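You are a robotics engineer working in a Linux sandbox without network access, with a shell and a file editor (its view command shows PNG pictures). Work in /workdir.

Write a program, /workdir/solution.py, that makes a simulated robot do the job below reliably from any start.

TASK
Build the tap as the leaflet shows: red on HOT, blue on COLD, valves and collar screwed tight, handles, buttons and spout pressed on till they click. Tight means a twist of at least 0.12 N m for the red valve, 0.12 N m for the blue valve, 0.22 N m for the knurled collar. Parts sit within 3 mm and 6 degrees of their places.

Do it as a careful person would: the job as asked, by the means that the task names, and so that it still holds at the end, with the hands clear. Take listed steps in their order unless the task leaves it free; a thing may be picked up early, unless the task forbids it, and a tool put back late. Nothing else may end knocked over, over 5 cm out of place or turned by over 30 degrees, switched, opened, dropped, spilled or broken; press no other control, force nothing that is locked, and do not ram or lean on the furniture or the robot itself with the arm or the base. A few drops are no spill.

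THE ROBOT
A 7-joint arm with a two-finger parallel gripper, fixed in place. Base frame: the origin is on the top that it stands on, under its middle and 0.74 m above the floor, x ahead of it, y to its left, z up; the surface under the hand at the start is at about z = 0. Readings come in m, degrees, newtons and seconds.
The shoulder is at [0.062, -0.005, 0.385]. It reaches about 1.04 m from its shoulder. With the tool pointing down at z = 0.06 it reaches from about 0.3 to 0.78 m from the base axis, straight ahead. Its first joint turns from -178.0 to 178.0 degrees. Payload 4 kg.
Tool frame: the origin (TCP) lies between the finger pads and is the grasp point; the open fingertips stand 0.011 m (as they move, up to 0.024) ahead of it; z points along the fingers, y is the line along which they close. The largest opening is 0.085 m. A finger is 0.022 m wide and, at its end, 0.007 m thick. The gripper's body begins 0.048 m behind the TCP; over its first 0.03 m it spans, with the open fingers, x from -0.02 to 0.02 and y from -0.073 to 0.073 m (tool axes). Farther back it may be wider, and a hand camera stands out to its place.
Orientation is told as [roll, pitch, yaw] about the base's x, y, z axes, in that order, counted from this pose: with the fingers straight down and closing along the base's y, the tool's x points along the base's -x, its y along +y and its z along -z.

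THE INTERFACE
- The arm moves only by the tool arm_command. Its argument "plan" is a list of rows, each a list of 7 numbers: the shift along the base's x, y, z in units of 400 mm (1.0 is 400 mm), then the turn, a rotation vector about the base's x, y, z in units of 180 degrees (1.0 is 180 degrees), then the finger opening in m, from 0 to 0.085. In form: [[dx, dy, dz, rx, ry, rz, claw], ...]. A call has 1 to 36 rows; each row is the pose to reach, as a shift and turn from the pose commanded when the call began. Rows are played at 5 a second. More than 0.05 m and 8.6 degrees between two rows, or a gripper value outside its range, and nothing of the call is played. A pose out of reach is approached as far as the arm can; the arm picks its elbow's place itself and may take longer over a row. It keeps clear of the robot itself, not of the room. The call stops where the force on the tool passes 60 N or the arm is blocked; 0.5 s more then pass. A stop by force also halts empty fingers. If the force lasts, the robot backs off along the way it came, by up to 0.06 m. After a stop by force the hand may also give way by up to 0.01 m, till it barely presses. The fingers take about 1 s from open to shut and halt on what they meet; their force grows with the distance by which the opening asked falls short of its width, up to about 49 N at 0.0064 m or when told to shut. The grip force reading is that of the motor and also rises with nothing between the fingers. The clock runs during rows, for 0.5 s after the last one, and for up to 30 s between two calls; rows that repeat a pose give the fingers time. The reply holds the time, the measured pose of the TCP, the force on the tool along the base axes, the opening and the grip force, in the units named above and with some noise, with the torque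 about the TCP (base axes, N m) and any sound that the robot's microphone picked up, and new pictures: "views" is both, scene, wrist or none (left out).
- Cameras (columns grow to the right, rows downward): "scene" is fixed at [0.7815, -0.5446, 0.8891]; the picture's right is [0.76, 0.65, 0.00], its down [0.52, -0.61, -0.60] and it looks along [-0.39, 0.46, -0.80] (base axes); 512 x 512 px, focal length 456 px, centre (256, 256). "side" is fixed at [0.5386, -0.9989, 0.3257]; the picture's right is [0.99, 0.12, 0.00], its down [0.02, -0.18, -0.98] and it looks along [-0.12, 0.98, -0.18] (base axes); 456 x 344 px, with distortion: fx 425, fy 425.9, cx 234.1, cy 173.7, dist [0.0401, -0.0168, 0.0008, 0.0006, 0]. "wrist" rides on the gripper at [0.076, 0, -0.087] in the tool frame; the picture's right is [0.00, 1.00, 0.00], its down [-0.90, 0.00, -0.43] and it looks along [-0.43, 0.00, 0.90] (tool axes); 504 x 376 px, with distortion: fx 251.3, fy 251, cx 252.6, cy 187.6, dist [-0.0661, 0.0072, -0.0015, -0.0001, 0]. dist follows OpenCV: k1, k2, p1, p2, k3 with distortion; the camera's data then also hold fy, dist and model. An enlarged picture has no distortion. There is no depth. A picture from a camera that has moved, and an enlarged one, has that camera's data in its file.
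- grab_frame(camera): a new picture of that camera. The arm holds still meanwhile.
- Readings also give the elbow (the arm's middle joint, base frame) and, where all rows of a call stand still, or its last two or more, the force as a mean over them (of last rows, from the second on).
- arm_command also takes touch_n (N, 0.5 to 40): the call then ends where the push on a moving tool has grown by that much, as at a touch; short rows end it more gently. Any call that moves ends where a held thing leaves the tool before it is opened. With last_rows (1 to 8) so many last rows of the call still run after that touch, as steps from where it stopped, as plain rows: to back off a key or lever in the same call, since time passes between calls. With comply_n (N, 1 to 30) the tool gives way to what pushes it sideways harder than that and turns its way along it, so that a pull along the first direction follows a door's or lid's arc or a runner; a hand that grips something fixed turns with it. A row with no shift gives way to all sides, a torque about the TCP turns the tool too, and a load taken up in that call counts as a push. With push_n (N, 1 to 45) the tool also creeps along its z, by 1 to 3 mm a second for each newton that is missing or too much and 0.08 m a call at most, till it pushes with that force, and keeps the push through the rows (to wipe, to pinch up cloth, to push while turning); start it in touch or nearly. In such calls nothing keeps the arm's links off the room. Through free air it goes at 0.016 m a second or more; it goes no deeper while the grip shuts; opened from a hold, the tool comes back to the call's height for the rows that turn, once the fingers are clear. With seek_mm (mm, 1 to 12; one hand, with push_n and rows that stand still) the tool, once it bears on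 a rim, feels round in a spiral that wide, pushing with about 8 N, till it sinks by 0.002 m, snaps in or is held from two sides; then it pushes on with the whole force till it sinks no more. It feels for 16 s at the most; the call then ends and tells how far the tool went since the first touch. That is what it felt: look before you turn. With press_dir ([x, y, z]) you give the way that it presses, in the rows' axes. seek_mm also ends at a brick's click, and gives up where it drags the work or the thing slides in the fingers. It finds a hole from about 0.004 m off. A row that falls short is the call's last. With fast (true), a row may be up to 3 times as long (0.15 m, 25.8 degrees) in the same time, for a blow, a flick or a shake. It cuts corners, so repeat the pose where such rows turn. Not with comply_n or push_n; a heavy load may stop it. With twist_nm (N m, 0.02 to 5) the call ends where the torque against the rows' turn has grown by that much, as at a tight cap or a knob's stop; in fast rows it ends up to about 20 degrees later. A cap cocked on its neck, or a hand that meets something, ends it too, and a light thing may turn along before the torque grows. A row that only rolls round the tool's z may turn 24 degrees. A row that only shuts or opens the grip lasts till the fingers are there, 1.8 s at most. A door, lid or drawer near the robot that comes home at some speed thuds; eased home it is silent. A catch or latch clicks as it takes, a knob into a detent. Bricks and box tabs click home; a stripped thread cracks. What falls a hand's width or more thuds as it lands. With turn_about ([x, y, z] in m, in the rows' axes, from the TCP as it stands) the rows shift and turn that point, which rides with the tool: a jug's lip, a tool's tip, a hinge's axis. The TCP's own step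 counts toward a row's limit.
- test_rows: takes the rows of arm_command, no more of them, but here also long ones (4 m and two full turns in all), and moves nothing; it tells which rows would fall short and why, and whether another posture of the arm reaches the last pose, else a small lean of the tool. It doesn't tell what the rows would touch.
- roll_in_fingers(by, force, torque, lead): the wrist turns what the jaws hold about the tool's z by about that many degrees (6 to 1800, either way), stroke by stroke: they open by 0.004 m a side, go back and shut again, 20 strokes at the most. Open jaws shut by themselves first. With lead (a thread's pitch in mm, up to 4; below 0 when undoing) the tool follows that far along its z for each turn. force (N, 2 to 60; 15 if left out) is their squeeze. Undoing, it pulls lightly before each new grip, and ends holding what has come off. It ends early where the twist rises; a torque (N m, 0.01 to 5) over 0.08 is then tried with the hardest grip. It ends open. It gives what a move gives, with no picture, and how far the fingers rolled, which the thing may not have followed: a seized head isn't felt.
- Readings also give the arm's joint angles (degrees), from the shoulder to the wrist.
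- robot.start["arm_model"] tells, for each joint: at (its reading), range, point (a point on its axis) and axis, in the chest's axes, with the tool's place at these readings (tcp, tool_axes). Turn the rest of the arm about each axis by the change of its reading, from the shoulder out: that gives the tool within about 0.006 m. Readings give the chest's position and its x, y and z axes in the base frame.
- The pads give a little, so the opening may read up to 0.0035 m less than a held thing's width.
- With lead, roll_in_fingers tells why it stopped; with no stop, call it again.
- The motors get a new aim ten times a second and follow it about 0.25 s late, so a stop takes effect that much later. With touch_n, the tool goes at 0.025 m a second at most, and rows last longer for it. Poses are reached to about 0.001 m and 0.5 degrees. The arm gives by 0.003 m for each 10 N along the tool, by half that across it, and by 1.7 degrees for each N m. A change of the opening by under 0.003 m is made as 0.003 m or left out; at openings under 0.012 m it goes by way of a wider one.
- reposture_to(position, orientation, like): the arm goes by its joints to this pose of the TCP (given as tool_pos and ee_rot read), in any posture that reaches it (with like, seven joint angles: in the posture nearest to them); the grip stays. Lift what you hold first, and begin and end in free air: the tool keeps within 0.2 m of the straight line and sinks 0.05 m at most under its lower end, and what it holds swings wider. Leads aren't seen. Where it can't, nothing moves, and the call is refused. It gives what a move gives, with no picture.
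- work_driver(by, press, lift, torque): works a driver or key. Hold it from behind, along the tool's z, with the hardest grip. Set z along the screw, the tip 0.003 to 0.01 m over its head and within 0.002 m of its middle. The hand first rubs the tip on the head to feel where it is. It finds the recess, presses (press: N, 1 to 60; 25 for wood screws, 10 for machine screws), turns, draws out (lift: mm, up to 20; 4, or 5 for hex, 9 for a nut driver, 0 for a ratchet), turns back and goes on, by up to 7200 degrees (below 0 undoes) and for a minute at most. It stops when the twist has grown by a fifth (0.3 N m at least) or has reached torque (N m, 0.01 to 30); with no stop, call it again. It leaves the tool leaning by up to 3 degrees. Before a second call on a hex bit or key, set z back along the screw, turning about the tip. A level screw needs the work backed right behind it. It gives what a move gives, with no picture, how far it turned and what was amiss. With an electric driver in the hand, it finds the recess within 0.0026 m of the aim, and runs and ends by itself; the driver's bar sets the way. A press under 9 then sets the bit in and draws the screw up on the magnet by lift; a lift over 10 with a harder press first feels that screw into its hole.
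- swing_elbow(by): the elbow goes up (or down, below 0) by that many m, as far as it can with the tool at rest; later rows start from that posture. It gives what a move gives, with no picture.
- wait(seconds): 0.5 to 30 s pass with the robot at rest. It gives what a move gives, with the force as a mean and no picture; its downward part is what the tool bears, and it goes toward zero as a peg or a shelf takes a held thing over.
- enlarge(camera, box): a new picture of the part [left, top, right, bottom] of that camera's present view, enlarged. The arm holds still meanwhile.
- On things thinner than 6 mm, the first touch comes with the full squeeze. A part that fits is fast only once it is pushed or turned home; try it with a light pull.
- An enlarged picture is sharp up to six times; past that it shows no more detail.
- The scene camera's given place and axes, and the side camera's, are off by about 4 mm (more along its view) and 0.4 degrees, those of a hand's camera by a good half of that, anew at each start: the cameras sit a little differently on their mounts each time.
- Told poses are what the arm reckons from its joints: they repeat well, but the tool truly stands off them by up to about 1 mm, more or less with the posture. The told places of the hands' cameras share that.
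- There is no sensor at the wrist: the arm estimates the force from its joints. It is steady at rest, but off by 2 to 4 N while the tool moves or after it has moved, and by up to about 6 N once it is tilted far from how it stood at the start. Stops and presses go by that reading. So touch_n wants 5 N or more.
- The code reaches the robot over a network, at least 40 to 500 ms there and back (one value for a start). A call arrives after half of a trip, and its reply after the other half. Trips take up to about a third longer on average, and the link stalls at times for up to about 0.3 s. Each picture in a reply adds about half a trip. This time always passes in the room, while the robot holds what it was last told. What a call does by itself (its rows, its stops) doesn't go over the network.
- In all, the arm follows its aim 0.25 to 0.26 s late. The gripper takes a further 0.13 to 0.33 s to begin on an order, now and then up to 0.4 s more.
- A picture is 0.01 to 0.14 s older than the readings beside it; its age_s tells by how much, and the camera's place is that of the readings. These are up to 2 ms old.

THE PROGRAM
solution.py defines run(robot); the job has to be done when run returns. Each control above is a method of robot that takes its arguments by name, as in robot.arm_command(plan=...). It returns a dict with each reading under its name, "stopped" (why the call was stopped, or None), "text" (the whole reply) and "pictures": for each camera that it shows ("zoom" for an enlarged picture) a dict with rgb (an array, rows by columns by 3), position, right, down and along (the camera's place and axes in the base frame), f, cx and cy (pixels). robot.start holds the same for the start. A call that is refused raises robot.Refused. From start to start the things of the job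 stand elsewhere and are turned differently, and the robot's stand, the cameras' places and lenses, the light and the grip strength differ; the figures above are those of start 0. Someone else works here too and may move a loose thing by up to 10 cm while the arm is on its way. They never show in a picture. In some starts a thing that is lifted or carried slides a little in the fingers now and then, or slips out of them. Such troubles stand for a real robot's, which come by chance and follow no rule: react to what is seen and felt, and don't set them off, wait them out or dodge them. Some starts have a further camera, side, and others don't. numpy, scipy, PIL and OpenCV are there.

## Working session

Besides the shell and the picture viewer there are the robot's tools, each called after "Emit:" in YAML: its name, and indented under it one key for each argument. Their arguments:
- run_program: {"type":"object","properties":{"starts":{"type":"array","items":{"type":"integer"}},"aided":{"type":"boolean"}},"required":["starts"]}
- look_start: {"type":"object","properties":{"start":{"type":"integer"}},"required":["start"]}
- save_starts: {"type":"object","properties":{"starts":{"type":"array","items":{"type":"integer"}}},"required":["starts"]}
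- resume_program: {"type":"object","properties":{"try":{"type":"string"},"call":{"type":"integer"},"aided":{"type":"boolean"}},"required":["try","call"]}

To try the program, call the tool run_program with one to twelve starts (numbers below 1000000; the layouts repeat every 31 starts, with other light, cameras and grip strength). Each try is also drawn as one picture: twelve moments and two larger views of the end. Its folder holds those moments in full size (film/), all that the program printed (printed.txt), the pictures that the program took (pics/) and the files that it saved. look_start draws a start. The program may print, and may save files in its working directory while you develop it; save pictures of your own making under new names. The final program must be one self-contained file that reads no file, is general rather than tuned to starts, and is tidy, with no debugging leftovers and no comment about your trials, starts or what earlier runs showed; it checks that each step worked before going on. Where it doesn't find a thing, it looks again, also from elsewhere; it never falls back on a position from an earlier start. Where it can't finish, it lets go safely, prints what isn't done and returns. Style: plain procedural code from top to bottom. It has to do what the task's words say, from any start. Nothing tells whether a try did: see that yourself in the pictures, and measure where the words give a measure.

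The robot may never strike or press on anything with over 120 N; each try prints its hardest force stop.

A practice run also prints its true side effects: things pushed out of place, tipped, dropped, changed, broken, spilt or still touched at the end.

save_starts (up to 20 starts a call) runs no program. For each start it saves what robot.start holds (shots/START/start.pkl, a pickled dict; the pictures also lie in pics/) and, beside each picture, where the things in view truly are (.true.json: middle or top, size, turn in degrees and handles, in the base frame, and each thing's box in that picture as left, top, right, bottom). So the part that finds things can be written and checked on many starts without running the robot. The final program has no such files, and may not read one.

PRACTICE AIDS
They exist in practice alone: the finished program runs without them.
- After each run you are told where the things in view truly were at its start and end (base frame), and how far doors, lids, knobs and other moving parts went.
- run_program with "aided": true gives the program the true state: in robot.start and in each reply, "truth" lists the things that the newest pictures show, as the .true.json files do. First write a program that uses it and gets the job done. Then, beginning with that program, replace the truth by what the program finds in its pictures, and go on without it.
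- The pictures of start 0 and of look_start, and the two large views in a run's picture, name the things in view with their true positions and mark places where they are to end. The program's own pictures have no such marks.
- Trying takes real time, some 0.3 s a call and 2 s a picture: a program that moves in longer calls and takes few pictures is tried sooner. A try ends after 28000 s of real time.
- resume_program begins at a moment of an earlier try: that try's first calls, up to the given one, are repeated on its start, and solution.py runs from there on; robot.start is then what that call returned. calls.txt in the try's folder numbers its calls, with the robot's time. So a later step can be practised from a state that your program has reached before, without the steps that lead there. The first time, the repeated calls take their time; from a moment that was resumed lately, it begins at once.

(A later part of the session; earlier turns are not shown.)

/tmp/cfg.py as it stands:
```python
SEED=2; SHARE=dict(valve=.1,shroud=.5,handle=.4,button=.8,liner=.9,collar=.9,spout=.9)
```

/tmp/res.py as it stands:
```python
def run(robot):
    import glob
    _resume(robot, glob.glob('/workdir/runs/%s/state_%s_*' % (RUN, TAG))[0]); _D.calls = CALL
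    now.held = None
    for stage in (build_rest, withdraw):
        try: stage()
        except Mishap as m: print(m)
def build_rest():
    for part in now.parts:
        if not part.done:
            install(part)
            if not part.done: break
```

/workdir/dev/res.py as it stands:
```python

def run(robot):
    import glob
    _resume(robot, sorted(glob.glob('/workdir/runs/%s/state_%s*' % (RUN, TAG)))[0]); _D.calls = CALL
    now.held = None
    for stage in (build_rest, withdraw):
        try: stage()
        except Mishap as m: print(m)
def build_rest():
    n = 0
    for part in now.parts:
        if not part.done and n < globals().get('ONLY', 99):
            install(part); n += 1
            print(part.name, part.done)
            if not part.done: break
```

```bash
cd /workdir && sed -n 76,260p runs/049_start28/calls.txt | awk '{printf "%s:%s:%s ", $1,$2,substr($4,1,6)}' | fold -w 200; echo; ls runs/049_start28/pics | grep png | tr '\n' ' ' | fold -w 200; cat dev/mk.sh; cat dev/rs.sh; ls dev
```

```text
76:111.6:enlarg 77:125.1:arm_co 78:128.5:repost 79:129.3:arm_co 80:129.4:enlarg 81:130.6:arm_co 82:132.4:arm_co 83:133.8:arm_co 84:135.0:arm_co 85:140.0:arm_co 86:146.0:repost 87:148.6:repost 88:151.0
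:repost 89:153.6:repost 90:155.0:arm_co 91:155.1:enlarg 92:155.2:enlarg 93:156.3:arm_co 94:156.4:enlarg 95:156.5:enlarg 96:157.6:arm_co 97:160.4:arm_co 98:166.9:arm_co 99:168.1:arm_co 100:168.9:arm_co
 101:169.1:enlarg 102:169.2:enlarg 103:170.3:arm_co 104:170.4:enlarg 105:170.6:enlarg 106:181.3:arm_co 107:183.7:repost 108:185.9:repost 109:186.7:arm_co 110:186.9:enlarg 111:187.1:enlarg 112:188.1:ar
m_co 113:191.3:arm_co 114:197.2:arm_co 115:198.6:arm_co 116:202.6:repost 117:205.1:repost 118:207.0:repost 119:208.9:repost 120:210.9:repost 121:211.7:arm_co 122:211.9:enlarg 123:213.0:arm_co 124:215.
7:arm_co 125:217.1:arm_co 126:218.3:arm_co 127:219.7:arm_co 128:223.0:repost 129:225.8:repost 130:228.8:repost 131:229.6:arm_co 132:229.9:enlarg 133:236.1:repost 134:236.9:arm_co 135:236.9:enlarg 136:
245.5:arm_co 137:249.7:repost 138:253.7:repost 139:254.5:arm_co 140:254.6:enlarg 141:255.6:arm_co 142:257.6:arm_co 143:259.2:arm_co 144:260.4:arm_co 145:266.1:repost 146:268.5:repost 147:270.9:repost 
148:272.8:repost 149:274.8:repost 150:275.5:arm_co 151:275.6:enlarg 152:275.8:enlarg 153:276.8:arm_co 154:279.8:arm_co 155:287.0:arm_co 156:288.7:arm_co 157:290.5:arm_co 158:291.4:arm_co 159:292.6:arm
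_co 160:294.8:arm_co 161:298.6:repost 162:302.1:repost 163:305.6:repost 164:306.4:arm_co 165:306.6:enlarg 166:314.5:repost 167:315.3:arm_co 168:315.4:enlarg 169:324.1:arm_co 170:324.2:enlarg 171:326.5
:arm_co 172:327.3:arm_co 173:328.9:arm_co 174:392.6:roll_i 175:434.9:roll_i 176:447.2:roll_i 177:448.2:arm_co 178:449.6:arm_co 179:450.6:arm_co 180:450.8:enlarg 181:464.3:arm_co 182:465.4:arm_co 183:4
68.8:repost 184:471.9:repost 185:472.7:arm_co 186:472.8:enlarg 187:473.8:arm_co 188:475.6:arm_co 189:477.2:arm_co 190:478.4:arm_co 191:480.9:repost 192:483.2:repost 193:484.0:arm_co 194:484.1:enlarg 1
95:485.2:arm_co 196:488.0:arm_co 197:489.2:arm_co 198:490.4:arm_co 199:491.8:arm_co 200:495.0:repost 201:495.8:arm_co 202:495.9:enlarg 203:502.1:repost 204:502.9:arm_co 205:503.0:enlarg 206:514.2:arm_
co 207:517.6:repost 208:518.4:arm_co 209:518.5:enlarg 210:519.5:arm_co 211:521.4:arm_co 212:523.1:arm_co 213:524.3:arm_co 214:528.8:repost 215:530.7:repost 216:532.2:repost 217:533.8:repost 218:535.3:
repost 219:536.3:arm_co 220:536.4:enlarg 221:536.5:enlarg 222:537.9:arm_co 223:540.7:arm_co 224:541.5:arm_co 225:543.3:arm_co 226:544.5:arm_co 227:545.8:arm_co 228:546.9:arm_co 229:550.8:repost 230:55
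1.6:arm_co 231:551.7:enlarg 232:553.8:arm_co 233:554.8:arm_co 234:555.6:arm_co 235:557.2:arm_co 236:619.8:roll_i 237:663.9:roll_i 238:676.2:roll_i 239:677.2:arm_co 240:678.5:arm_co 241:679.2:arm_co 24
2:679.4:enlarg 243:683.5:arm_co 244:686.1:repost 245:686.9:arm_co 246:687.0:enlarg 247:688.1:arm_co 248:688.9:arm_co 249:689.7:arm_co 250:691.5:arm_co 251:693.4:arm_co 252:694.8:arm_co 253:701.0:repos
t 254:703.4:repost 255:705.8:repost 256:706.8:arm_co 257:707.1:enlarg 258:707.3:enlarg 259:708.4:arm_co 260:711.4:arm_co 
000_scene.png 000_side.png 000_wrist.png 001_zoom.png 002_zoom.png 003_zoom.png 004_zoom.png 005_zoom.png 009_zoom.png 010_zoom.png 011_zoom.png 012_zoom.png 016_zoom.png 017_zoom.png 018_zoom.png 022
_zoom.png 023_zoom.png 024_zoom.png 028_zoom.png 029_zoom.png 030_zoom.png 031_zoom.png 032_zoom.png 033_zoom.png 034_zoom.png 035_zoom.png 037_zoom.png 038_zoom.png 039_zoom.png 040_zoom.png 041_zoom
.png 042_zoom.png 043_zoom.png 044_zoom.png 045_zoom.png 046_zoom.png 050_zoom.png 051_zoom.png 052_zoom.png 056_zoom.png 057_zoom.png 062_zoom.png 077_zoom.png 087_zoom.png 091_zoom.png 096_zoom.png 
110_zoom.png 111_zoom.png 113_zoom.png 115_zoom.png 122_zoom.png 123_zoom.png 125_zoom.png 126_zoom.png 132_zoom.png 133_zoom.png 146_zoom.png 158_zoom.png 161_zoom.png 167_zoom.png 180_zoom.png 181_z
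oom.png 196_zoom.png 199_zoom.png 202_zoom.png 214_zoom.png 221_zoom.png 229_zoom.png 238_zoom.png 241_zoom.png 246_zoom.png 257_zoom.png 258_zoom.png 269_zoom.png 282_zoom.png 286_zoom.png 299_zoom.p
ng 300_zoom.png 309_zoom.png 311_zoom.png 316_zoom.png 326_zoom.png 327_zoom.png 334_zoom.png 336_zoom.png 341_zoom.png 350_zoom.png 351_zoom.png 358_zoom.png 366_zoom.png 370_zoom.png 378_zoom.png 38
0_zoom.png 387_zoom.png 394_zoom.png 413_zoom.png 416_zoom.png 431_zoom.png 434_zoom.png 440_zoom.png 452_zoom.png 462_zoom.png 465_zoom.png 467_zoom.png 468_zoom.png 471_zoom.png 474_zoom.png 480_zoo
m.png 490_zoom.png 498_zoom.png 501_zoom.png 504_zoom.png 515_zoom.png 516_zoom.png 527_zoom.png 535_zoom.png 539_zoom.png 548_zoom.png 549_zoom.png 557_zoom.png 564_zoom.png 568_zoom.png 576_zoom.png
 577_zoom.png 588_zoom.png 599_zoom.png 609_zoom.png 620_zoom.png 630_zoom.png 641_zoom.png 652_zoom.png 661_zoom.png 666_zoom.png 675_zoom.png 676_zoom.png 683_zoom.png 694_zoom.png 699_zoom.png 700_
zoom.png 710_zoom.png 711_zoom.png 712_zoom.png 723_zoom.png 724_zoom.png 726_zoom.png 727_zoom.png #!/bin/bash
cd /workdir; cat src/*.py dev/hooks.py "$@" > solution.py; python -m py_compile solution.py && wc -l solution.py
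#!/bin/bash
# rs.sh RUN TAG CALL [ONLY]
cd /workdir; echo "RUN,TAG,CALL,ONLY='$1','$2',$3,${4:-1}" > /tmp/cfg.py; dev/mk.sh /tmp/cfg.py dev/res.py
L.py
L2.py
again.py
b1.py
ba0.py
ba1.py
base.py
c1.py
c2.py
c3.py
c4.py
cal0.npy
e1.py
e10.py
e11.py
e12.py
e2.py
e3.py
e4.py
e5.py
e6.py
e7.py
e8.py
e9.py
ed.py
edg.py
ex.py
f1.py
f2.py
f3.py
f4.py
f5.py
f6.py
hooks.py
k1.py
lay.py
lay2.py
map.py
mc.py
mcall.sh
mcsum.sh
mk.sh
mock.py
mon.py
p1.py
p10.py
p2.py
p3.py
p4.py
p5.py
p6.py
p7.py
p8.py
p9.py
pins.py
places.npy
pr.py
prof.py
q1.py
q2.py
r_all.py
r_know.py
r_t.py
real.py
rep.py
res.py
rs.sh
seg.sh
shp.py
sim.py
stress.py
sum.sh
t1.py
tr.py
tum.py
ut.py
why.py
zz.py
```

```bash
cd /workdir && cat dev/hooks.py && cat src/d_arm.py && dev/mk.sh
```

```text
# ======== development hooks
import time as _time, pickle as _pickle, os as _os
from PIL import Image as _Image
np.set_printoptions(precision=4, suppress=True, linewidth=200)
_D = SimpleNamespace(t0=_time.time(), c0=_time.process_time(), sim=0.0, n=0, calls=0, save=True)
def log(*a):
    with open('log.txt', 'a') as f:
        _print('[%4d c%-3d r%-4d cpu%-3d]' % (_D.sim, _D.calls, _time.time() - _D.t0, _time.process_time() - _D.c0), *a, file=f)
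_print = print
def print(*a):
    log('PRINT', *a); _print(*a, flush=True)
def _p(pose):
    if now.tap.pose is not None: pose = inverse(now.tap.pose) @ pose
    return '(%.1f %.1f %.1f | yaw %.1f tilt %.1f)' % (*(pose[:3, 3] / MM), heading(pose[:, 0]), angle_between(pose[:3, 2], Z))
def _overlay(view, mesh, others, tag):
    im = np.ascontiguousarray(view.rgb).copy()
    pts, n = contour(view, mesh, 4, joined(view.arm, *others))
    if len(pts):
        uv = pixels(view, pts); o, w = edge_offsets(view, uv, n, 1.0)
        for (u, v), ww in zip(uv, w):
            cv2.circle(im, (int((u - .5) * 16), int((v - .5) * 16)), 8, (0, 255, 0) if ww > 0.4 else (255, 0, 255), -1, cv2.LINE_AA, 4)
    cv2.putText(im, tag, (4, 14), 0, 0.45, (0, 0, 0), 3); cv2.putText(im, tag, (4, 14), 0, 0.45, (255, 255, 0), 1)
    _D.n += 1
    _Image.fromarray(im).save('fit_%03d.jpg' % _D.n, quality=88)
def _wrap(name, after=None, before=None):
    f = globals().get(name)
    if f is None: return
    def g(*a, **k):
        if before: before(*a, **k)
        r = f(*a, **k)
        if after: after(r, *a, **k)
        return r
    globals()[name] = g
def _cmd(_, control, aim=None, **k):
    r = _D.reply; _D.sim = r['time']; _D.calls += 1
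    extra = {a: b for a, b in k.items() if a not in ('plan', 'position', 'orientation', 'like')}
    notes = [l for l in r['text'].split('\n') if l.split(':')[0] not in ('time', 'tool_pos', 'ee_rot', 'force', 'ft_torque', 'gripper_width', 'finger_force', 'joint angles', 'elbow', 'chest position', 'chest axes', 'mean force') and not l.startswith('joints allow')]
    log('   .', control[:5], len(k.get('plan', [])), _p(now.tool @ turn(X, 180)), 'w%.1f' % (now.width / MM), 'F', now.force, 'J', np.round(now.joints).astype(int), extra or '', '>> ' + ' | '.join(notes) if notes else '')
_wrap('command', _cmd)
_wrap('take_readings', None, lambda r: setattr(_D, 'reply', r))
def _look(r, *a, **k):
    _D.calls += 1; r.number = _D.calls
    if r.camera == 'wrist':
        m = inverse(now.cameras['wrist'].mount @ now.cameras['wrist'].fix) @ inverse(now.tool) @ r.pose
        log('      look', np.round(m[:3, 3] / MM, 1), np.round(turn_between(np.eye(4), m), 2))
_wrap('look', _look)
def _fit(r, views, mesh, pose, play, start=0, axes=None, others=(), sway=None):
    if _D.save:
        for v in views: _overlay(v, placed(mesh, r[0]), others, 'c%d e%.2f' % (v.number, r[1]))
    d = inverse(pose) @ r[0]
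    log('      fit #%d c%d edges %.2f moved' % (_D.n, views[0].number, r[1]), np.round((carry(r[0], middle_of(mesh)) - carry(pose, middle_of(mesh))) / MM, 1), np.round(turn_between(pose, r[0]), 1))
_wrap('fit', _fit)
_wrap('likeness', lambda r, views, thing, *a, **k: log('    like', views[0].camera, thing.name, '%.2f' % r[0], _p(r[1])))
_wrap('ink_share', lambda r, *a: log('    ink %.3f' % r))
_wrap('letter_turn', lambda r, *a: log('    letter', r))
_wrap('correct_camera', lambda r, views, *a: log('  camera', views[0].camera, now.cameras[views[0].camera].fix[:3, 3] / MM, turn_between(np.eye(4), now.cameras[views[0].camera].fix), 'tap', now.tap.pose[:3, 3], heading(now.tap.pose[:, 0]), now.tap.pose[:3, 2]))
_wrap('find_in', lambda r, camera, wanted, *a: log('  find_in', camera, 'missing:', [t.name for t in wanted if t.pose is None]))
def _known(*a):
    for t in now.things:
        log('  KNOWN', t.name, None if t.pose is None else (centre_of(t), round(heading(t.pose[:, 0]), 1), _p(t.pose)))
_wrap('get_to_know_the_table', _known)
def _dump(tag):
    _pickle.dump({k: v for k, v in vars(now).items() if k != 'robot'}, open('state_%s_c%d.pkl' % (tag, _D.calls), 'wb'))

_wrap('install', lambda r, part: log('=== end', part.name, part.done), lambda part: (_dump('%02d' % [p.name for p in now.parts].index(part.name)), log('=== install', part.name)))
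def _grip(r, part):
    if not r: return log('  plan', part.name, 'NO GRIP')
    t = part.pose @ inverse(r.hold)
    log('  plan', part.name, 'tool', _p(t @ turn(X, 180)), 'camup %.2f' % t[2, 0], 'width', r.width, 'open', r.opening, 'J', np.round(r.joints), 'detour' if part.detour else '')
_wrap('plan_pick', _grip)
_wrap('measure_hold', lambda r, *a: log('  hold', np.round(now.hold[:3, 3] / MM, 1), np.round(now.hold[:3, 2], 3)), lambda *a: log('  hold before', np.round(now.hold[:3, 3] / MM, 1), np.round(now.hold[:3, 2], 3)))
_wrap('inspect', lambda r, part: log('  INSPECT', part.name, _p(part.pose)))
_wrap('let_go', None, lambda part, *a: log('  LETGO', part.name, _p(now.tool @ now.hold)))
_wrap('fasten', lambda r, part: log('  FASTEN', part.name, r, _p(part.pose)))
def _resume(robot, path):
    now.robot = _Proxy(robot)
    fresh = {t.name: t for t in (*new_fixtures(), *new_parts())}
    vars(now).update(_pickle.load(open(path, 'rb'))); now.repeats = 0; now.dice = np.random.default_rng(0)
    for t in now.things:
        for k, v in vars(fresh[t.name]).items():
            if k not in ('pose', 'done', 'last_seen', 'detour'): setattr(t, k, v)
    take_readings(robot.start) if 'tool_pos' in robot.start else None
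    now.aim, now.aim_weight = now.tool, 0
class _Proxy:
    def __init__(s, robot): s.r = robot
    def __getattr__(s, n):
        if n == 'reposture_to':
            def h(**k):
                try: return s.r.reposture_to(**k)
                except s.r.Refused as e:
                    log('   REFUSED', np.round(k['like']), e); raise
            return h
        if n != 'enlarge': return getattr(s.r, n)
        def g(**k):
            r = s.r.enlarge(**k); _D.sim = r.get('time', _D.sim)
            part = getattr(_D, 'part', None)
            if part is not None and now.tap.pose is not None:
                for t in r.get('truth', []):
                    if part.kind in t['name'] and (part.paint not in (RED, BLUE) or part.name.split()[0] in t['name']) and not (part.kind == 'valve' and 'shroud' in t['name']) and not (part.kind == 'spout' and 'liner' in t['name']):
                        line = 'TRUE %s %s yaw %d tilt %s' % (t['name'], np.round(carry(inverse(now.tap.pose), t['centre']) / MM, 1), round(t['yaw'] - heading(now.tap.pose[:, 0])), t['tilt'])
                        if line != getattr(_D, 'true', ''): log('      ' + line)
                        _D.true = line
            return r
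        return g
def _begin(r, robot): now.robot = _Proxy(robot)
_wrap('begin', _begin)
_wrap('install', None, lambda part: setattr(_D, 'part', part))
_wrap('run', lambda r, robot: (_dump('end'), print('real', int(_time.time() - _D.t0))))
def _pin0(part, point):
    _dump('pin'); log('  PIN', part.name, np.round(carry(inverse(now.tap.pose), point) / MM))
def _pin1(r, part, point):
    log('  PINNED', part.name, None if part.pose is None else (np.round(carry(inverse(now.tap.pose), centre_of(part)) / MM, 1), _p(part.pose)), getattr(_D, 'true', ''))
_wrap('pin_down', _pin1, _pin0)
_wrap('find_again', None, lambda part: (_dump('lost'), log('  FIND AGAIN', part.name)))
_wrap('best_route', lambda r, *a: log('    route', r and len(r[1]), a[-1]))
_wrap('best_match', lambda r, views, thing, poses, step, reach: log('      match', thing.name, '%.2f' % r[0], _p(r[1])) if thing.last_seen is not None and abs(reach - 4 * thing.step) < 1e-9 and step < thing.step else None)


# ---------------------------------------------------------------- the arm

class Mishap(Exception):
    """A step did not go as it should."""


now = SimpleNamespace()

SHOULDER = np.array([0.06, 0, 0.3847])
UPPER_ARM, FOREARM, HAND = 0.4207, 0.3144, 0.3093
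JOINT_LOW = np.array([-165, -120, -1, 12, -165, -110, -160])
JOINT_HIGH = np.array([165, 120, 1, 142, 165, 110, 160])
MARGIN = 0.02
LEVERS = np.radians([0.9, 0.9, 0.6, 0.65, 0.35, 0.35, 0.13])
CORNERS = np.array(list(itertools.product((0, 1), repeat=3)))[:, None]
STAND = surface_points(joined(block((-105, 125), (-130, 227), (0, 102), PLAIN),
                              block((5, 115), (-55, 55), (100, 450), PLAIN),
                              block((-90, -20), (140, 210), (100, 900), PLAIN)), 12 * MM)


def tool_pose(joints):
    a, b, c, d, e, f, g = joints
    upper = shift(SHOULDER) @ turn(Z, a) @ shift(0, -0.0117, 0) @ turn(Y, b) @ turn(Z, -c)
    fore = upper @ shift(0, 0.0127, UPPER_ARM) @ turn(Y, d) @ turn(Z, -e)
    return fore @ shift(0, 0, FOREARM) @ turn(Y, f) @ turn(Z, 180 - g) @ shift(0, 0, HAND)


def postures(tool):
    """The sets of joint angles that reach a pose with the elbow straight up and with room to spare."""
    wrist = tool[:3, 3] - HAND * tool[:3, 2] - SHOULDER
    bend = math.acos(np.clip((wrist @ wrist - UPPER_ARM ** 2 - FOREARM ** 2) / (2 * UPPER_ARM * FOREARM), -1, 1))
    lean = (math.atan2(math.hypot(*wrist[:2]), wrist[2])
            - math.atan2(FOREARM * math.sin(bend), UPPER_ARM + FOREARM * math.cos(bend)))
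    a, b, d = heading(wrist), math.degrees(lean), math.degrees(bend)
    rest = (turn(Z, a) @ turn(Y, b + d))[:3, :3].T @ tool[:3, :3]
    e, f, g = -heading(rest[:, 2]), math.degrees(math.acos(np.clip(rest[2, 2], -1, 1))), heading(rest[2])
    both = wrapped(np.array([[a, b, 0, d, e, f, g], [a, b, 0, d, e + 180, -f, g + 180]]))
    return list(both[((both > JOINT_LOW) & (both < JOINT_HIGH)).all(1)])


def joint_span(start, end):
    return np.abs(end - start).max()


def can_stay_in(joints, tool):
    """Whether a pose can be reached in a posture like this one."""
    return any(joint_span(joints, other) < 80 for other in postures(tool))


def fingertip(opening):
    """How far the fingertips stand ahead of the grasp point."""
    return math.sqrt(0.0575 ** 2 - (opening / 2 - 0.0066) ** 2) - 0.0338


def arm_boxes(joints, opening):
    """Low and high corners of boxes in the tool's frame: fingers, gripper, camera, wrist, forearm and elbow."""
    w, t = opening / 2 / MM, fingertip(opening) / MM
    finger = [((-11, w, t - 38), (11, w + 7, t)), ((-11, w + 7, t - 38), (11, w + 14, t - 6)),
              ((-17, w, -48), (17, w + 34, t - 37)), ((-22, w + 6, -48), (22, 64 + w / 4, max(t - 59, -47)))]
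    other = [((low[0], -high[1], low[2]), (high[0], -low[1], high[2])) for low, high in finger]
    body = [((-22, -64 - w / 4, -98), (22, 64 + w / 4, -47)), ((-60, -48, -170), (42, 48, -78)),
            ((35, -20, -126), (105, 20, -76)), ((30, -52, -170), (80, 52, -134)), ((-52, -52, -365), (52, 52, -170))]
    forearm = (turn(Y, joints[5]) @ turn(Z, 180 - joints[6]))[2, :3]
    links = [-Z * HAND / MM - forearm * along + [[-half], [half]] for along, half in ((100, 55), (200, 55), (314, 70))]
    return np.array(finger + other + body + links) * MM


def present_boxes(joints):
    """The arm's boxes, and after them those of the part that it holds."""
    pieces = np.array_split(carry(now.hold, now.held.points), 1 + int(now.held.size / 0.04)) if now.held else []
    return np.array([*arm_boxes(joints, now.width), *[(piece.min(0), piece.max(0)) for piece in pieces]])


def known_things(*left_out):
    return [thing for thing in now.things
            if thing.pose is not None and thing is not now.held and all(thing is not other for other in left_out)]


def obstacles(*left_out):
    return np.concatenate([STAND] + [carry(thing.pose, thing.points) for thing in known_things(*left_out)])


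def clearance(tool, boxes, points, enough):
    """Distance from boxes that ride on the tool to the nearest point, up to enough."""
    local = tool[:3, :3].T @ (points - tool[:3, 3]).T
    for group in (boxes[:8], boxes[8:13], boxes[13:]):
        low, high = group[:, 0, :, None], group[:, 1, :, None]
        near = local[:, ((local > low.min(0) - enough) & (local < high.max(0) + enough)).all(0)]
        outside = np.maximum(np.maximum(low - near, near - high), 0)
        enough = min(enough, math.sqrt((outside ** 2).sum(1).min(initial=1)))
    return enough


def headroom(tool, boxes):
    """Height of the boxes over the table; nothing, where they leave the space round the tap."""
    corners = carry(tool, boxes[:, 0] + CORNERS * (boxes[:, 1] - boxes[:, 0]))
    if now.tap.pose is not None and (carry(inverse(now.tap.pose), corners)[..., :2] > (0.68, 0.46)).any():
        return 0
    return corners[..., 2].min()


def take_readings(reply):
    now.tool = shift(reply['tool_pos'])
    now.tool[:3, :3] = Rotation.from_euler('xyz', reply['ee_rot'], degrees=True).as_matrix() * [-1, 1, -1]
    now.joints, now.force = np.array(reply['joint angles']), np.array(reply['force'])
    now.width, now.stop = min(reply['gripper_width'], 0.085), reply['stopped']
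    for sound in re.findall('snap|click|pop', str(reply.get('heard'))):
        now.clicked = sound != 'pop'


def miss(goal):
    """How far the fingers are from where they would be in that pose."""
    return norm(goal[:3, 3] - now.tool[:3, 3]) + 0.03 * math.radians(norm(turn_between(now.tool, goal)))


def command(control, aim=None, **arguments):
    """Call a control. Rows count from the pose last commanded, so that is kept track of as now.aim."""
    try:
        take_readings(getattr(now.robot, control)(**arguments))
    except now.robot.Refused as refusal:
        raise Mishap(f'{control} was refused: {refusal}')
    if aim is None or now.stop or miss(aim) > 3 * MM:
        now.aim, now.aim_weight = now.tool, 0
    else:
        now.aim_weight = 8 if control == 'reposture_to' else now.aim_weight + 1
        now.aim = shift((now.tool[:3, 3] - aim[:3, 3]) / now.aim_weight) @ aim


def stand_still():
    command('arm_command', now.aim, plan=[[0, 0, 0, 0, 0, 0, now.opening]])


def push_down(force, **options):
    """Open fingers spread a little under the load, and are left so lest they drag what they bear on."""
    command('arm_command', plan=[[0, 0, 0, 0, 0, 0, now.opening]] * 12, push_n=force, press_dir=[0, 0, -1], **options)
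    if now.opening:
        now.opening = now.width


def set_fingers(opening):
    if abs(opening - now.opening) > MM:
        now.opening = float(min(opening, 0.085))
        stand_still()


def move(goal, step=0.04, **options):
    """Move the hand along a straight line. It may be stopped by a touch that is asked for, but by nothing else."""
    slide, spin = goal[:3, 3] - now.aim[:3, 3], turn_between(now.aim, goal)
    count = min(36, 1 + int(max(norm(slide) / step, norm(spin) / 8)))
    shares = np.arange(1, count + 1)[:, None] / count
    plan = np.c_[shares * slide / 0.4, shares * spin / 180, 0 * shares + now.opening]
    command('arm_command', goal, plan=plan.tolist(), **options)
    if now.stop and not options:
        raise Mishap(now.stop)


def lifted(pose, height):
    return shift(0, 0, height) @ pose


def settle(goal):
    for _ in range(3):
        move(goal)
        if miss(goal) < MM:
            return
    if miss(goal) > 3 * MM:
        raise Mishap('the hand does not get to its place')


def ease_off():
    """Raise the hand till it hardly presses."""
    for _ in range(3):
        if now.force[2] > 6:
            move(lifted(now.aim, (now.force[2] - 3) * 0.3 * MM))


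def line_is_clear(start, end, joints, points):
    """Whether the hand can go straight without coming much nearer to anything than it is at the start."""
    boxes, slide, spin = present_boxes(joints), end[:3, 3] - start[:3, 3], turn_between(start, end)
    needed = clearance(start, boxes, points, 12 * MM) - 2 * MM
    for share in np.linspace(0, 1, 2 + int(norm(slide) / 0.01 + norm(spin) / 3))[1:]:
        tool = shift(share * slide) @ turn_about(start[:3, 3], spin, share) @ start
        if clearance(tool, boxes, points, 12 * MM) < needed or headroom(tool, boxes) <= 0:
            return False
    return True


def swing_top(start, end, points, margin):
    """How high the hand gets in a swing between two postures; infinite if it comes that near to anything."""
    way, top = np.linspace(start, end, 2 + int(np.abs(end - start) @ LEVERS / (1.25 * margin))), 0
    for joints in [*way[::-4], *way]:
        tool, boxes = tool_pose(joints), present_boxes(joints)
        if headroom(tool, boxes) < 0.03 or clearance(tool, boxes, points, margin) < margin:
            return math.inf
        top = max(top, tool[2, 3])
    return top


def can_swing(start, end, points, margin):
    return swing_top(start, end, points, margin) < math.inf


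def ways_out(tool, joints, points, margin=MARGIN):
    """Poses in the open, with their joint angles, to which the hand can back straight off; the nearest first."""
    if can_swing(joints, joints, points, margin):
        yield tool, joints
    slants = [unit(rise * Z + side) for rise in (1.5, 0.3) for side in circle(8)]
    for distance in (0.04, 0.08, 0.14, 0.2):
        for way in (Z, -tool[:3, 2], *slants):
            pose = shift(distance * way) @ tool
            nearest = min(postures(pose), key=lambda other: joint_span(joints, other), default=None)
            if (nearest is not None and can_swing(nearest, nearest, points, margin)
                    and line_is_clear(tool, pose, joints, points)):
                yield pose, nearest
                break


def has_way_out(tool, joints, points):
    return any(ways_out(tool, joints, points))


def back_off():
    for pose, _ in ways_out(now.tool, now.joints, obstacles()):
        if miss(pose) > 0.06:
            return move(pose)


def spread_fingers(opening):
    """Set the empty fingers, at a distance from whatever they would meet."""
    if clearance(now.tool, arm_boxes(now.joints, opening), obstacles(), 3 * MM) < 3 * MM and opening > now.opening:
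        back_off()
    set_fingers(opening)


def swing_at_once(joints, halvings=3):
    """Go to these joint angles in one call or, where the arm refuses that, by halves."""
    tool = tool_pose(joints)
    orientation = Rotation.from_matrix(tool[:3, :3] * [-1, 1, -1]).as_euler('xyz', degrees=True)
    try:
        command('reposture_to', tool, position=tool[:3, 3].tolist(), orientation=orientation.tolist(),
                like=joints.tolist())
    except Mishap:
        if not halvings:
            return move(tool)
        swing_at_once((now.joints + joints) / 2, halvings - 1)
        swing_at_once(joints, halvings - 1)
    if now.stop:
        raise Mishap(now.stop)


def swing(end):
    """Go to these joint angles, all joints together, in stages that tip a held part only a little."""
    downs = [tool_pose(joints)[2, :3] for joints in np.linspace(now.joints, end, 12)]
    tipping = sum(angle_between(a, b) for a, b in zip(downs, downs[1:])) if now.held else 0
    stages = 1 + int(max(joint_span(now.joints[:6], end[:6]) / 60, tipping / 30))
    for joints in np.linspace(now.joints, end, stages + 1)[1:]:
        swing_at_once(joints)


def routes(first, last):
    """Ways between two postures, as lists of postures: direct, or by a posture near the middle."""
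    yield [first, last]
    for b, d, e, f in itertools.product((0, -8, -16, -26, -40), (0, -20, 20), (0, -50, 50), (0, -30, 30)):
        bend = (first + last) / 2 * (1, 1, 0, 1, 1, 1, 1) + (0, b, 0, d, e, f, 0)
        if ((bend > JOINT_LOW) & (bend < JOINT_HIGH)).all():
            yield [first, bend, last]


def winding_route(first, last, points, margin):
    """A way between two postures, found by growing trees of clear swings from both till they meet."""
    def nearest(tree, joints):
        return min(tree, key=lambda branch: norm((branch[-1] - joints) * LEVERS))

    low = np.maximum(np.minimum(first, last) - (25, 50, 0, 40, 70, 50, 40), JOINT_LOW)
    high = np.minimum(np.maximum(first, last) + (25, 10, 0, 20, 70, 50, 40), JOINT_HIGH)
    trees = [[first]], [[last]]
    for side in (0, 1) * 400:
        aim = now.dice.uniform(low, high) * (1, 1, 0, 1, 1, 1, 1)
        branch = nearest(trees[side], aim)
        tip = branch[-1] + (aim - branch[-1]) * now.dice.uniform(0.05, 0.6)
        if can_swing(branch[-1], tip, points, margin):
            trees[side].append(branch + [tip])
            other = nearest(trees[1 - side], tip)
            if can_swing(tip, other[-1], points, margin):
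                route = branch + [tip] + other[::-1]
                return straightened(route[::-1] if side else route, points, margin)
    return None


def straightened(route, points, margin):
    for index in range(len(route) - 1, 0, -1):
        if index == 1 or can_swing(route[0], route[index], points, margin):
            return [route[0], *straightened(route[index:], points, margin)]
    return route


def best_route(goal, joints, points, reluctance, margin):
    """The pose to back off to and the postures to swing through on a short, low and clear way to a goal."""
    def judge(option):
        top = max(swing_top(a, b, points, margin) for a, b in zip(option[1], option[1][1:]))
        return (10 if now.held else 1) * (top - max(now.tool[2, 3], goal[2, 3])), option

    def clear_ends(pose, posture):
        return [(other, angles, norm(other[:3, 3] - pose[:3, 3]))
                for other, angles in itertools.islice(ways_out(pose, posture, points, margin), 3)]

    pairs = list(itertools.product(clear_ends(now.tool, now.joints), clear_ends(goal, joints)))
    best = cheapest([(reluctance * out + 2 * back + norm(np.diff(route, axis=0) * LEVERS).sum() + 0.1 * len(route),
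                      (pose, route)) for (pose, first, out), (_, last, back) in pairs
                     for route in routes(first, last)], judge, 0.1)[1]
    if best or not pairs:
        return best
    (pose, first, _), (_, last, _) = pairs[0]
    route = winding_route(first, last, points, margin)
    return route and (pose, route)


def travel(goal, joints):
    """Take the hand to a pose and posture by a way that is clear of everything known."""
    points = obstacles()
    if (miss(goal) < 0.1 and norm(turn_between(now.tool, goal)) < 20 and joint_span(now.joints, joints) < 70
            and line_is_clear(now.tool, goal, joints, points)):
        return move(goal)
    for reluctance in (2, 100, 100):
        way = (best_route(goal, joints, points, reluctance, MARGIN)
               or best_route(goal, joints, points, reluctance, MARGIN / 2))
        if not way:
            break
        start, route = way
        if miss(start) < MM:
            for posture in route[1:]:
                swing(posture)
            return move(goal)
        move(start)
    command('swing_elbow', now.aim, by=0.2)
    raise Mishap('there is no clear way for the arm')


def cheapest(options, judge, slack=0.5):
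    """Of (cost, option) pairs the best, as (cost, result); judge(option) gives a further cost and the result."""
    best, possible = (math.inf, None), 0
    for cost, option in sorted(options, key=lambda pair: pair[0]):
        if cost + slack >= best[0] or possible >= 16:
            break
        further, result = judge(option)
        possible += further < math.inf
        if cost + further < best[0]:
            best = (cost + further, result)
    return best


def awkwardness(tool, rise, start):
    """Cost of working with the hand between a pose and one so much higher, and the joint angles at the top.

    After the same mishap has come again and again, chance has a say in the cost, so that other ways get tried.
    """
    best = (math.inf, None)
    for low, high in itertools.product(postures(tool), postures(lifted(tool, rise))):
        cost = (0.8 * (angle_between(tool[:3, 2], -Z) / 30) ** 2 + joint_span(start, high) / 120
                + (joint_span(low, high) / 40) ** 2 + 1 - ramp(min(abs(low[5]), abs(high[5])), 3, 18))
        best = min(best, (cost + now.repeats * now.dice.random(), high), key=lambda pair: pair[0])
    return best


def go_to_any(poses, costs, rise=0):
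    """Travel to the handiest of some poses, or so much above it. Returns the one chosen."""
    points = obstacles()

    def judge(option):
        top = lifted(option[0], rise)
        boxes = present_boxes(option[1])
        gap = min(clearance(top, boxes, points, 0.02), headroom(top, boxes))
        return (0.02 - gap) * 100 if gap > 5 * MM and has_way_out(top, option[1], points) else math.inf, option

    rated = [(awkwardness(pose, rise, now.joints), pose) for pose in poses]
    choice = cheapest([(cost + more, (pose, joints)) for ((cost, joints), pose), more in zip(rated, costs)], judge)[1]
    if choice is None:
        raise Mishap('the place is out of reach')
    travel(lifted(choice[0], rise), choice[1])
    return choice[0]


def hand_pose(point, side, tilt=0):
    """The tool at a point, with its camera towards that side; tilt lifts the camera."""
    return shift(point) @ turn(Z, side) @ turn(Y, -tilt) @ turn(X, 180)
2015 solution.py
```

Emit:
run_program:
  starts: [28,105]

```text
start 28: the program ran to its end; ended at 1485 s after 600 calls; force stops 0; side effects: none; picture: runs/050_start28/film.png
truly, at the start (base frame, m): valve shroud middle [0.862, 0.22, 0.01], turned 104.0 degrees; valve shroud middle [0.791, 0.041, 0.01], turned -101.0 degrees; white spout liner middle [0.547, -0.05, 0.016], turned 121.0 degrees; red valve middle [0.482, 0.243, 0.012], turned 104.0 degrees; red cross handle middle [0.761, 0.255, 0.011], turned 24.0 degrees; red index button middle [0.348, 0.068, 0.008], turned -124.0 degrees; blue valve middle [0.244, -0.142, 0.012], turned 140.0 degrees; blue cross handle middle [0.568, 0.073, 0.011], turned -147.0 degrees; blue index button middle [0.511, 0.302, 0.008], turned 58.0 degrees; knurled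 collar middle [0.645, 0.362, 0.012], turned -165.0 degrees; swan neck spout middle [0.313, -0.03, 0.081], turned 45.0 degrees
truly, at the end (base frame, m): valve shroud middle [0.425, 0.085, 0.08], turned -172.0 degrees; valve shroud middle [0.552, 0.213, 0.08], turned -111.0 degrees; white spout liner middle [0.488, 0.149, 0.076], turned 124.0 degrees; red cross handle middle [0.424, 0.085, 0.104], turned -45.0 degrees; red index button middle [0.424, 0.085, 0.118], turned -136.0 degrees; blue valve middle [0.551, 0.212, 0.078], turned -135.0 degrees; blue cross handle middle [0.551, 0.212, 0.104], turned -135.0 degrees; blue index button middle [0.551, 0.212, 0.118], turned 44.0 degrees; knurled collar middle [0.488, 0.149, 0.083], turned 134.0 degrees; swan neck spout middle [0.523, 0.113, 0.131], turned 45.0 degrees; leaflet middle [0.397, 0.424, 0.133], turned 57.0 degrees
red valve on HOT: it does not go on
red valve on HOT: it sits differently in the fingers
red valve on HOT: it does not go on
red valve on HOT: stopped in row 3: the held thing left the tool; the commanded pose is now the measured one
red valve on HOT: it slipped out of the fingers
liner: it is not home
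The tap is built.
real 1335

start 105: the program ran to its end; ended at 847 s after 406 calls; force stops 0; side effects: none; picture: runs/050_start105/film.png
truly, at the start (base frame, m): valve shroud middle [0.595, 0.32, 0.01], turned -88.0 degrees; valve shroud middle [0.808, -0.028, 0.01], turned 50.0 degrees; white spout liner middle [0.542, 0.142, 0.016], turned -149.0 degrees; red valve middle [0.408, 0.163, 0.012], turned 43.0 degrees; red cross handle middle [0.755, 0.11, 0.011], turned 4.0 degrees; red index button middle [0.407, -0.043, 0.008], turned 101.0 degrees; blue valve middle [0.415, 0.336, 0.012], turned 103.0 degrees; blue cross handle middle [0.679, 0.312, 0.011], turned 37.0 degrees; blue index button middle [0.862, 0.156, 0.008], turned 32.0 degrees; knurled collar middle [0.653, 0.013, 0.012], turned -176.0 degrees; swan neck spout middle [0.35, 0.207, 0.081], turned 0.0 degrees; leaflet middle [0.677, 0.482, 0.133], turned -3.0 degrees
truly, at the end (base frame, m): valve shroud middle [0.511, 0.21, 0.08], turned -82.0 degrees; valve shroud middle [0.69, 0.211, 0.08], turned 73.0 degrees; white spout liner middle [0.6, 0.21, 0.076], turned -129.0 degrees; red valve middle [0.51, 0.21, 0.078], turned 150.0 degrees; red cross handle middle [0.51, 0.21, 0.104], turned 0.0 degrees; red index button middle [0.51, 0.21, 0.118], turned -180.0 degrees; blue valve middle [0.69, 0.21, 0.078], turned 44.0 degrees; blue cross handle middle [0.69, 0.21, 0.104], turned 0.0 degrees; blue index button middle [0.69, 0.21, 0.118], turned 1.0 degrees; knurled collar middle [0.653, 0.013, 0.012], turned -176.0 degrees; swan neck spout middle [0.35, 0.207, 0.081], turned 0.0 degrees; leaflet middle [0.677, 0.482, 0.133], turned -3.0 degrees
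liner: it is not home
liner: it is not home
liner: it is not home
liner: it is not home
liner: it is not home
liner: it is not home
liner: it is not home
liner: it is not home
liner: it is not home
Not done: liner, collar, spout
real 673
```

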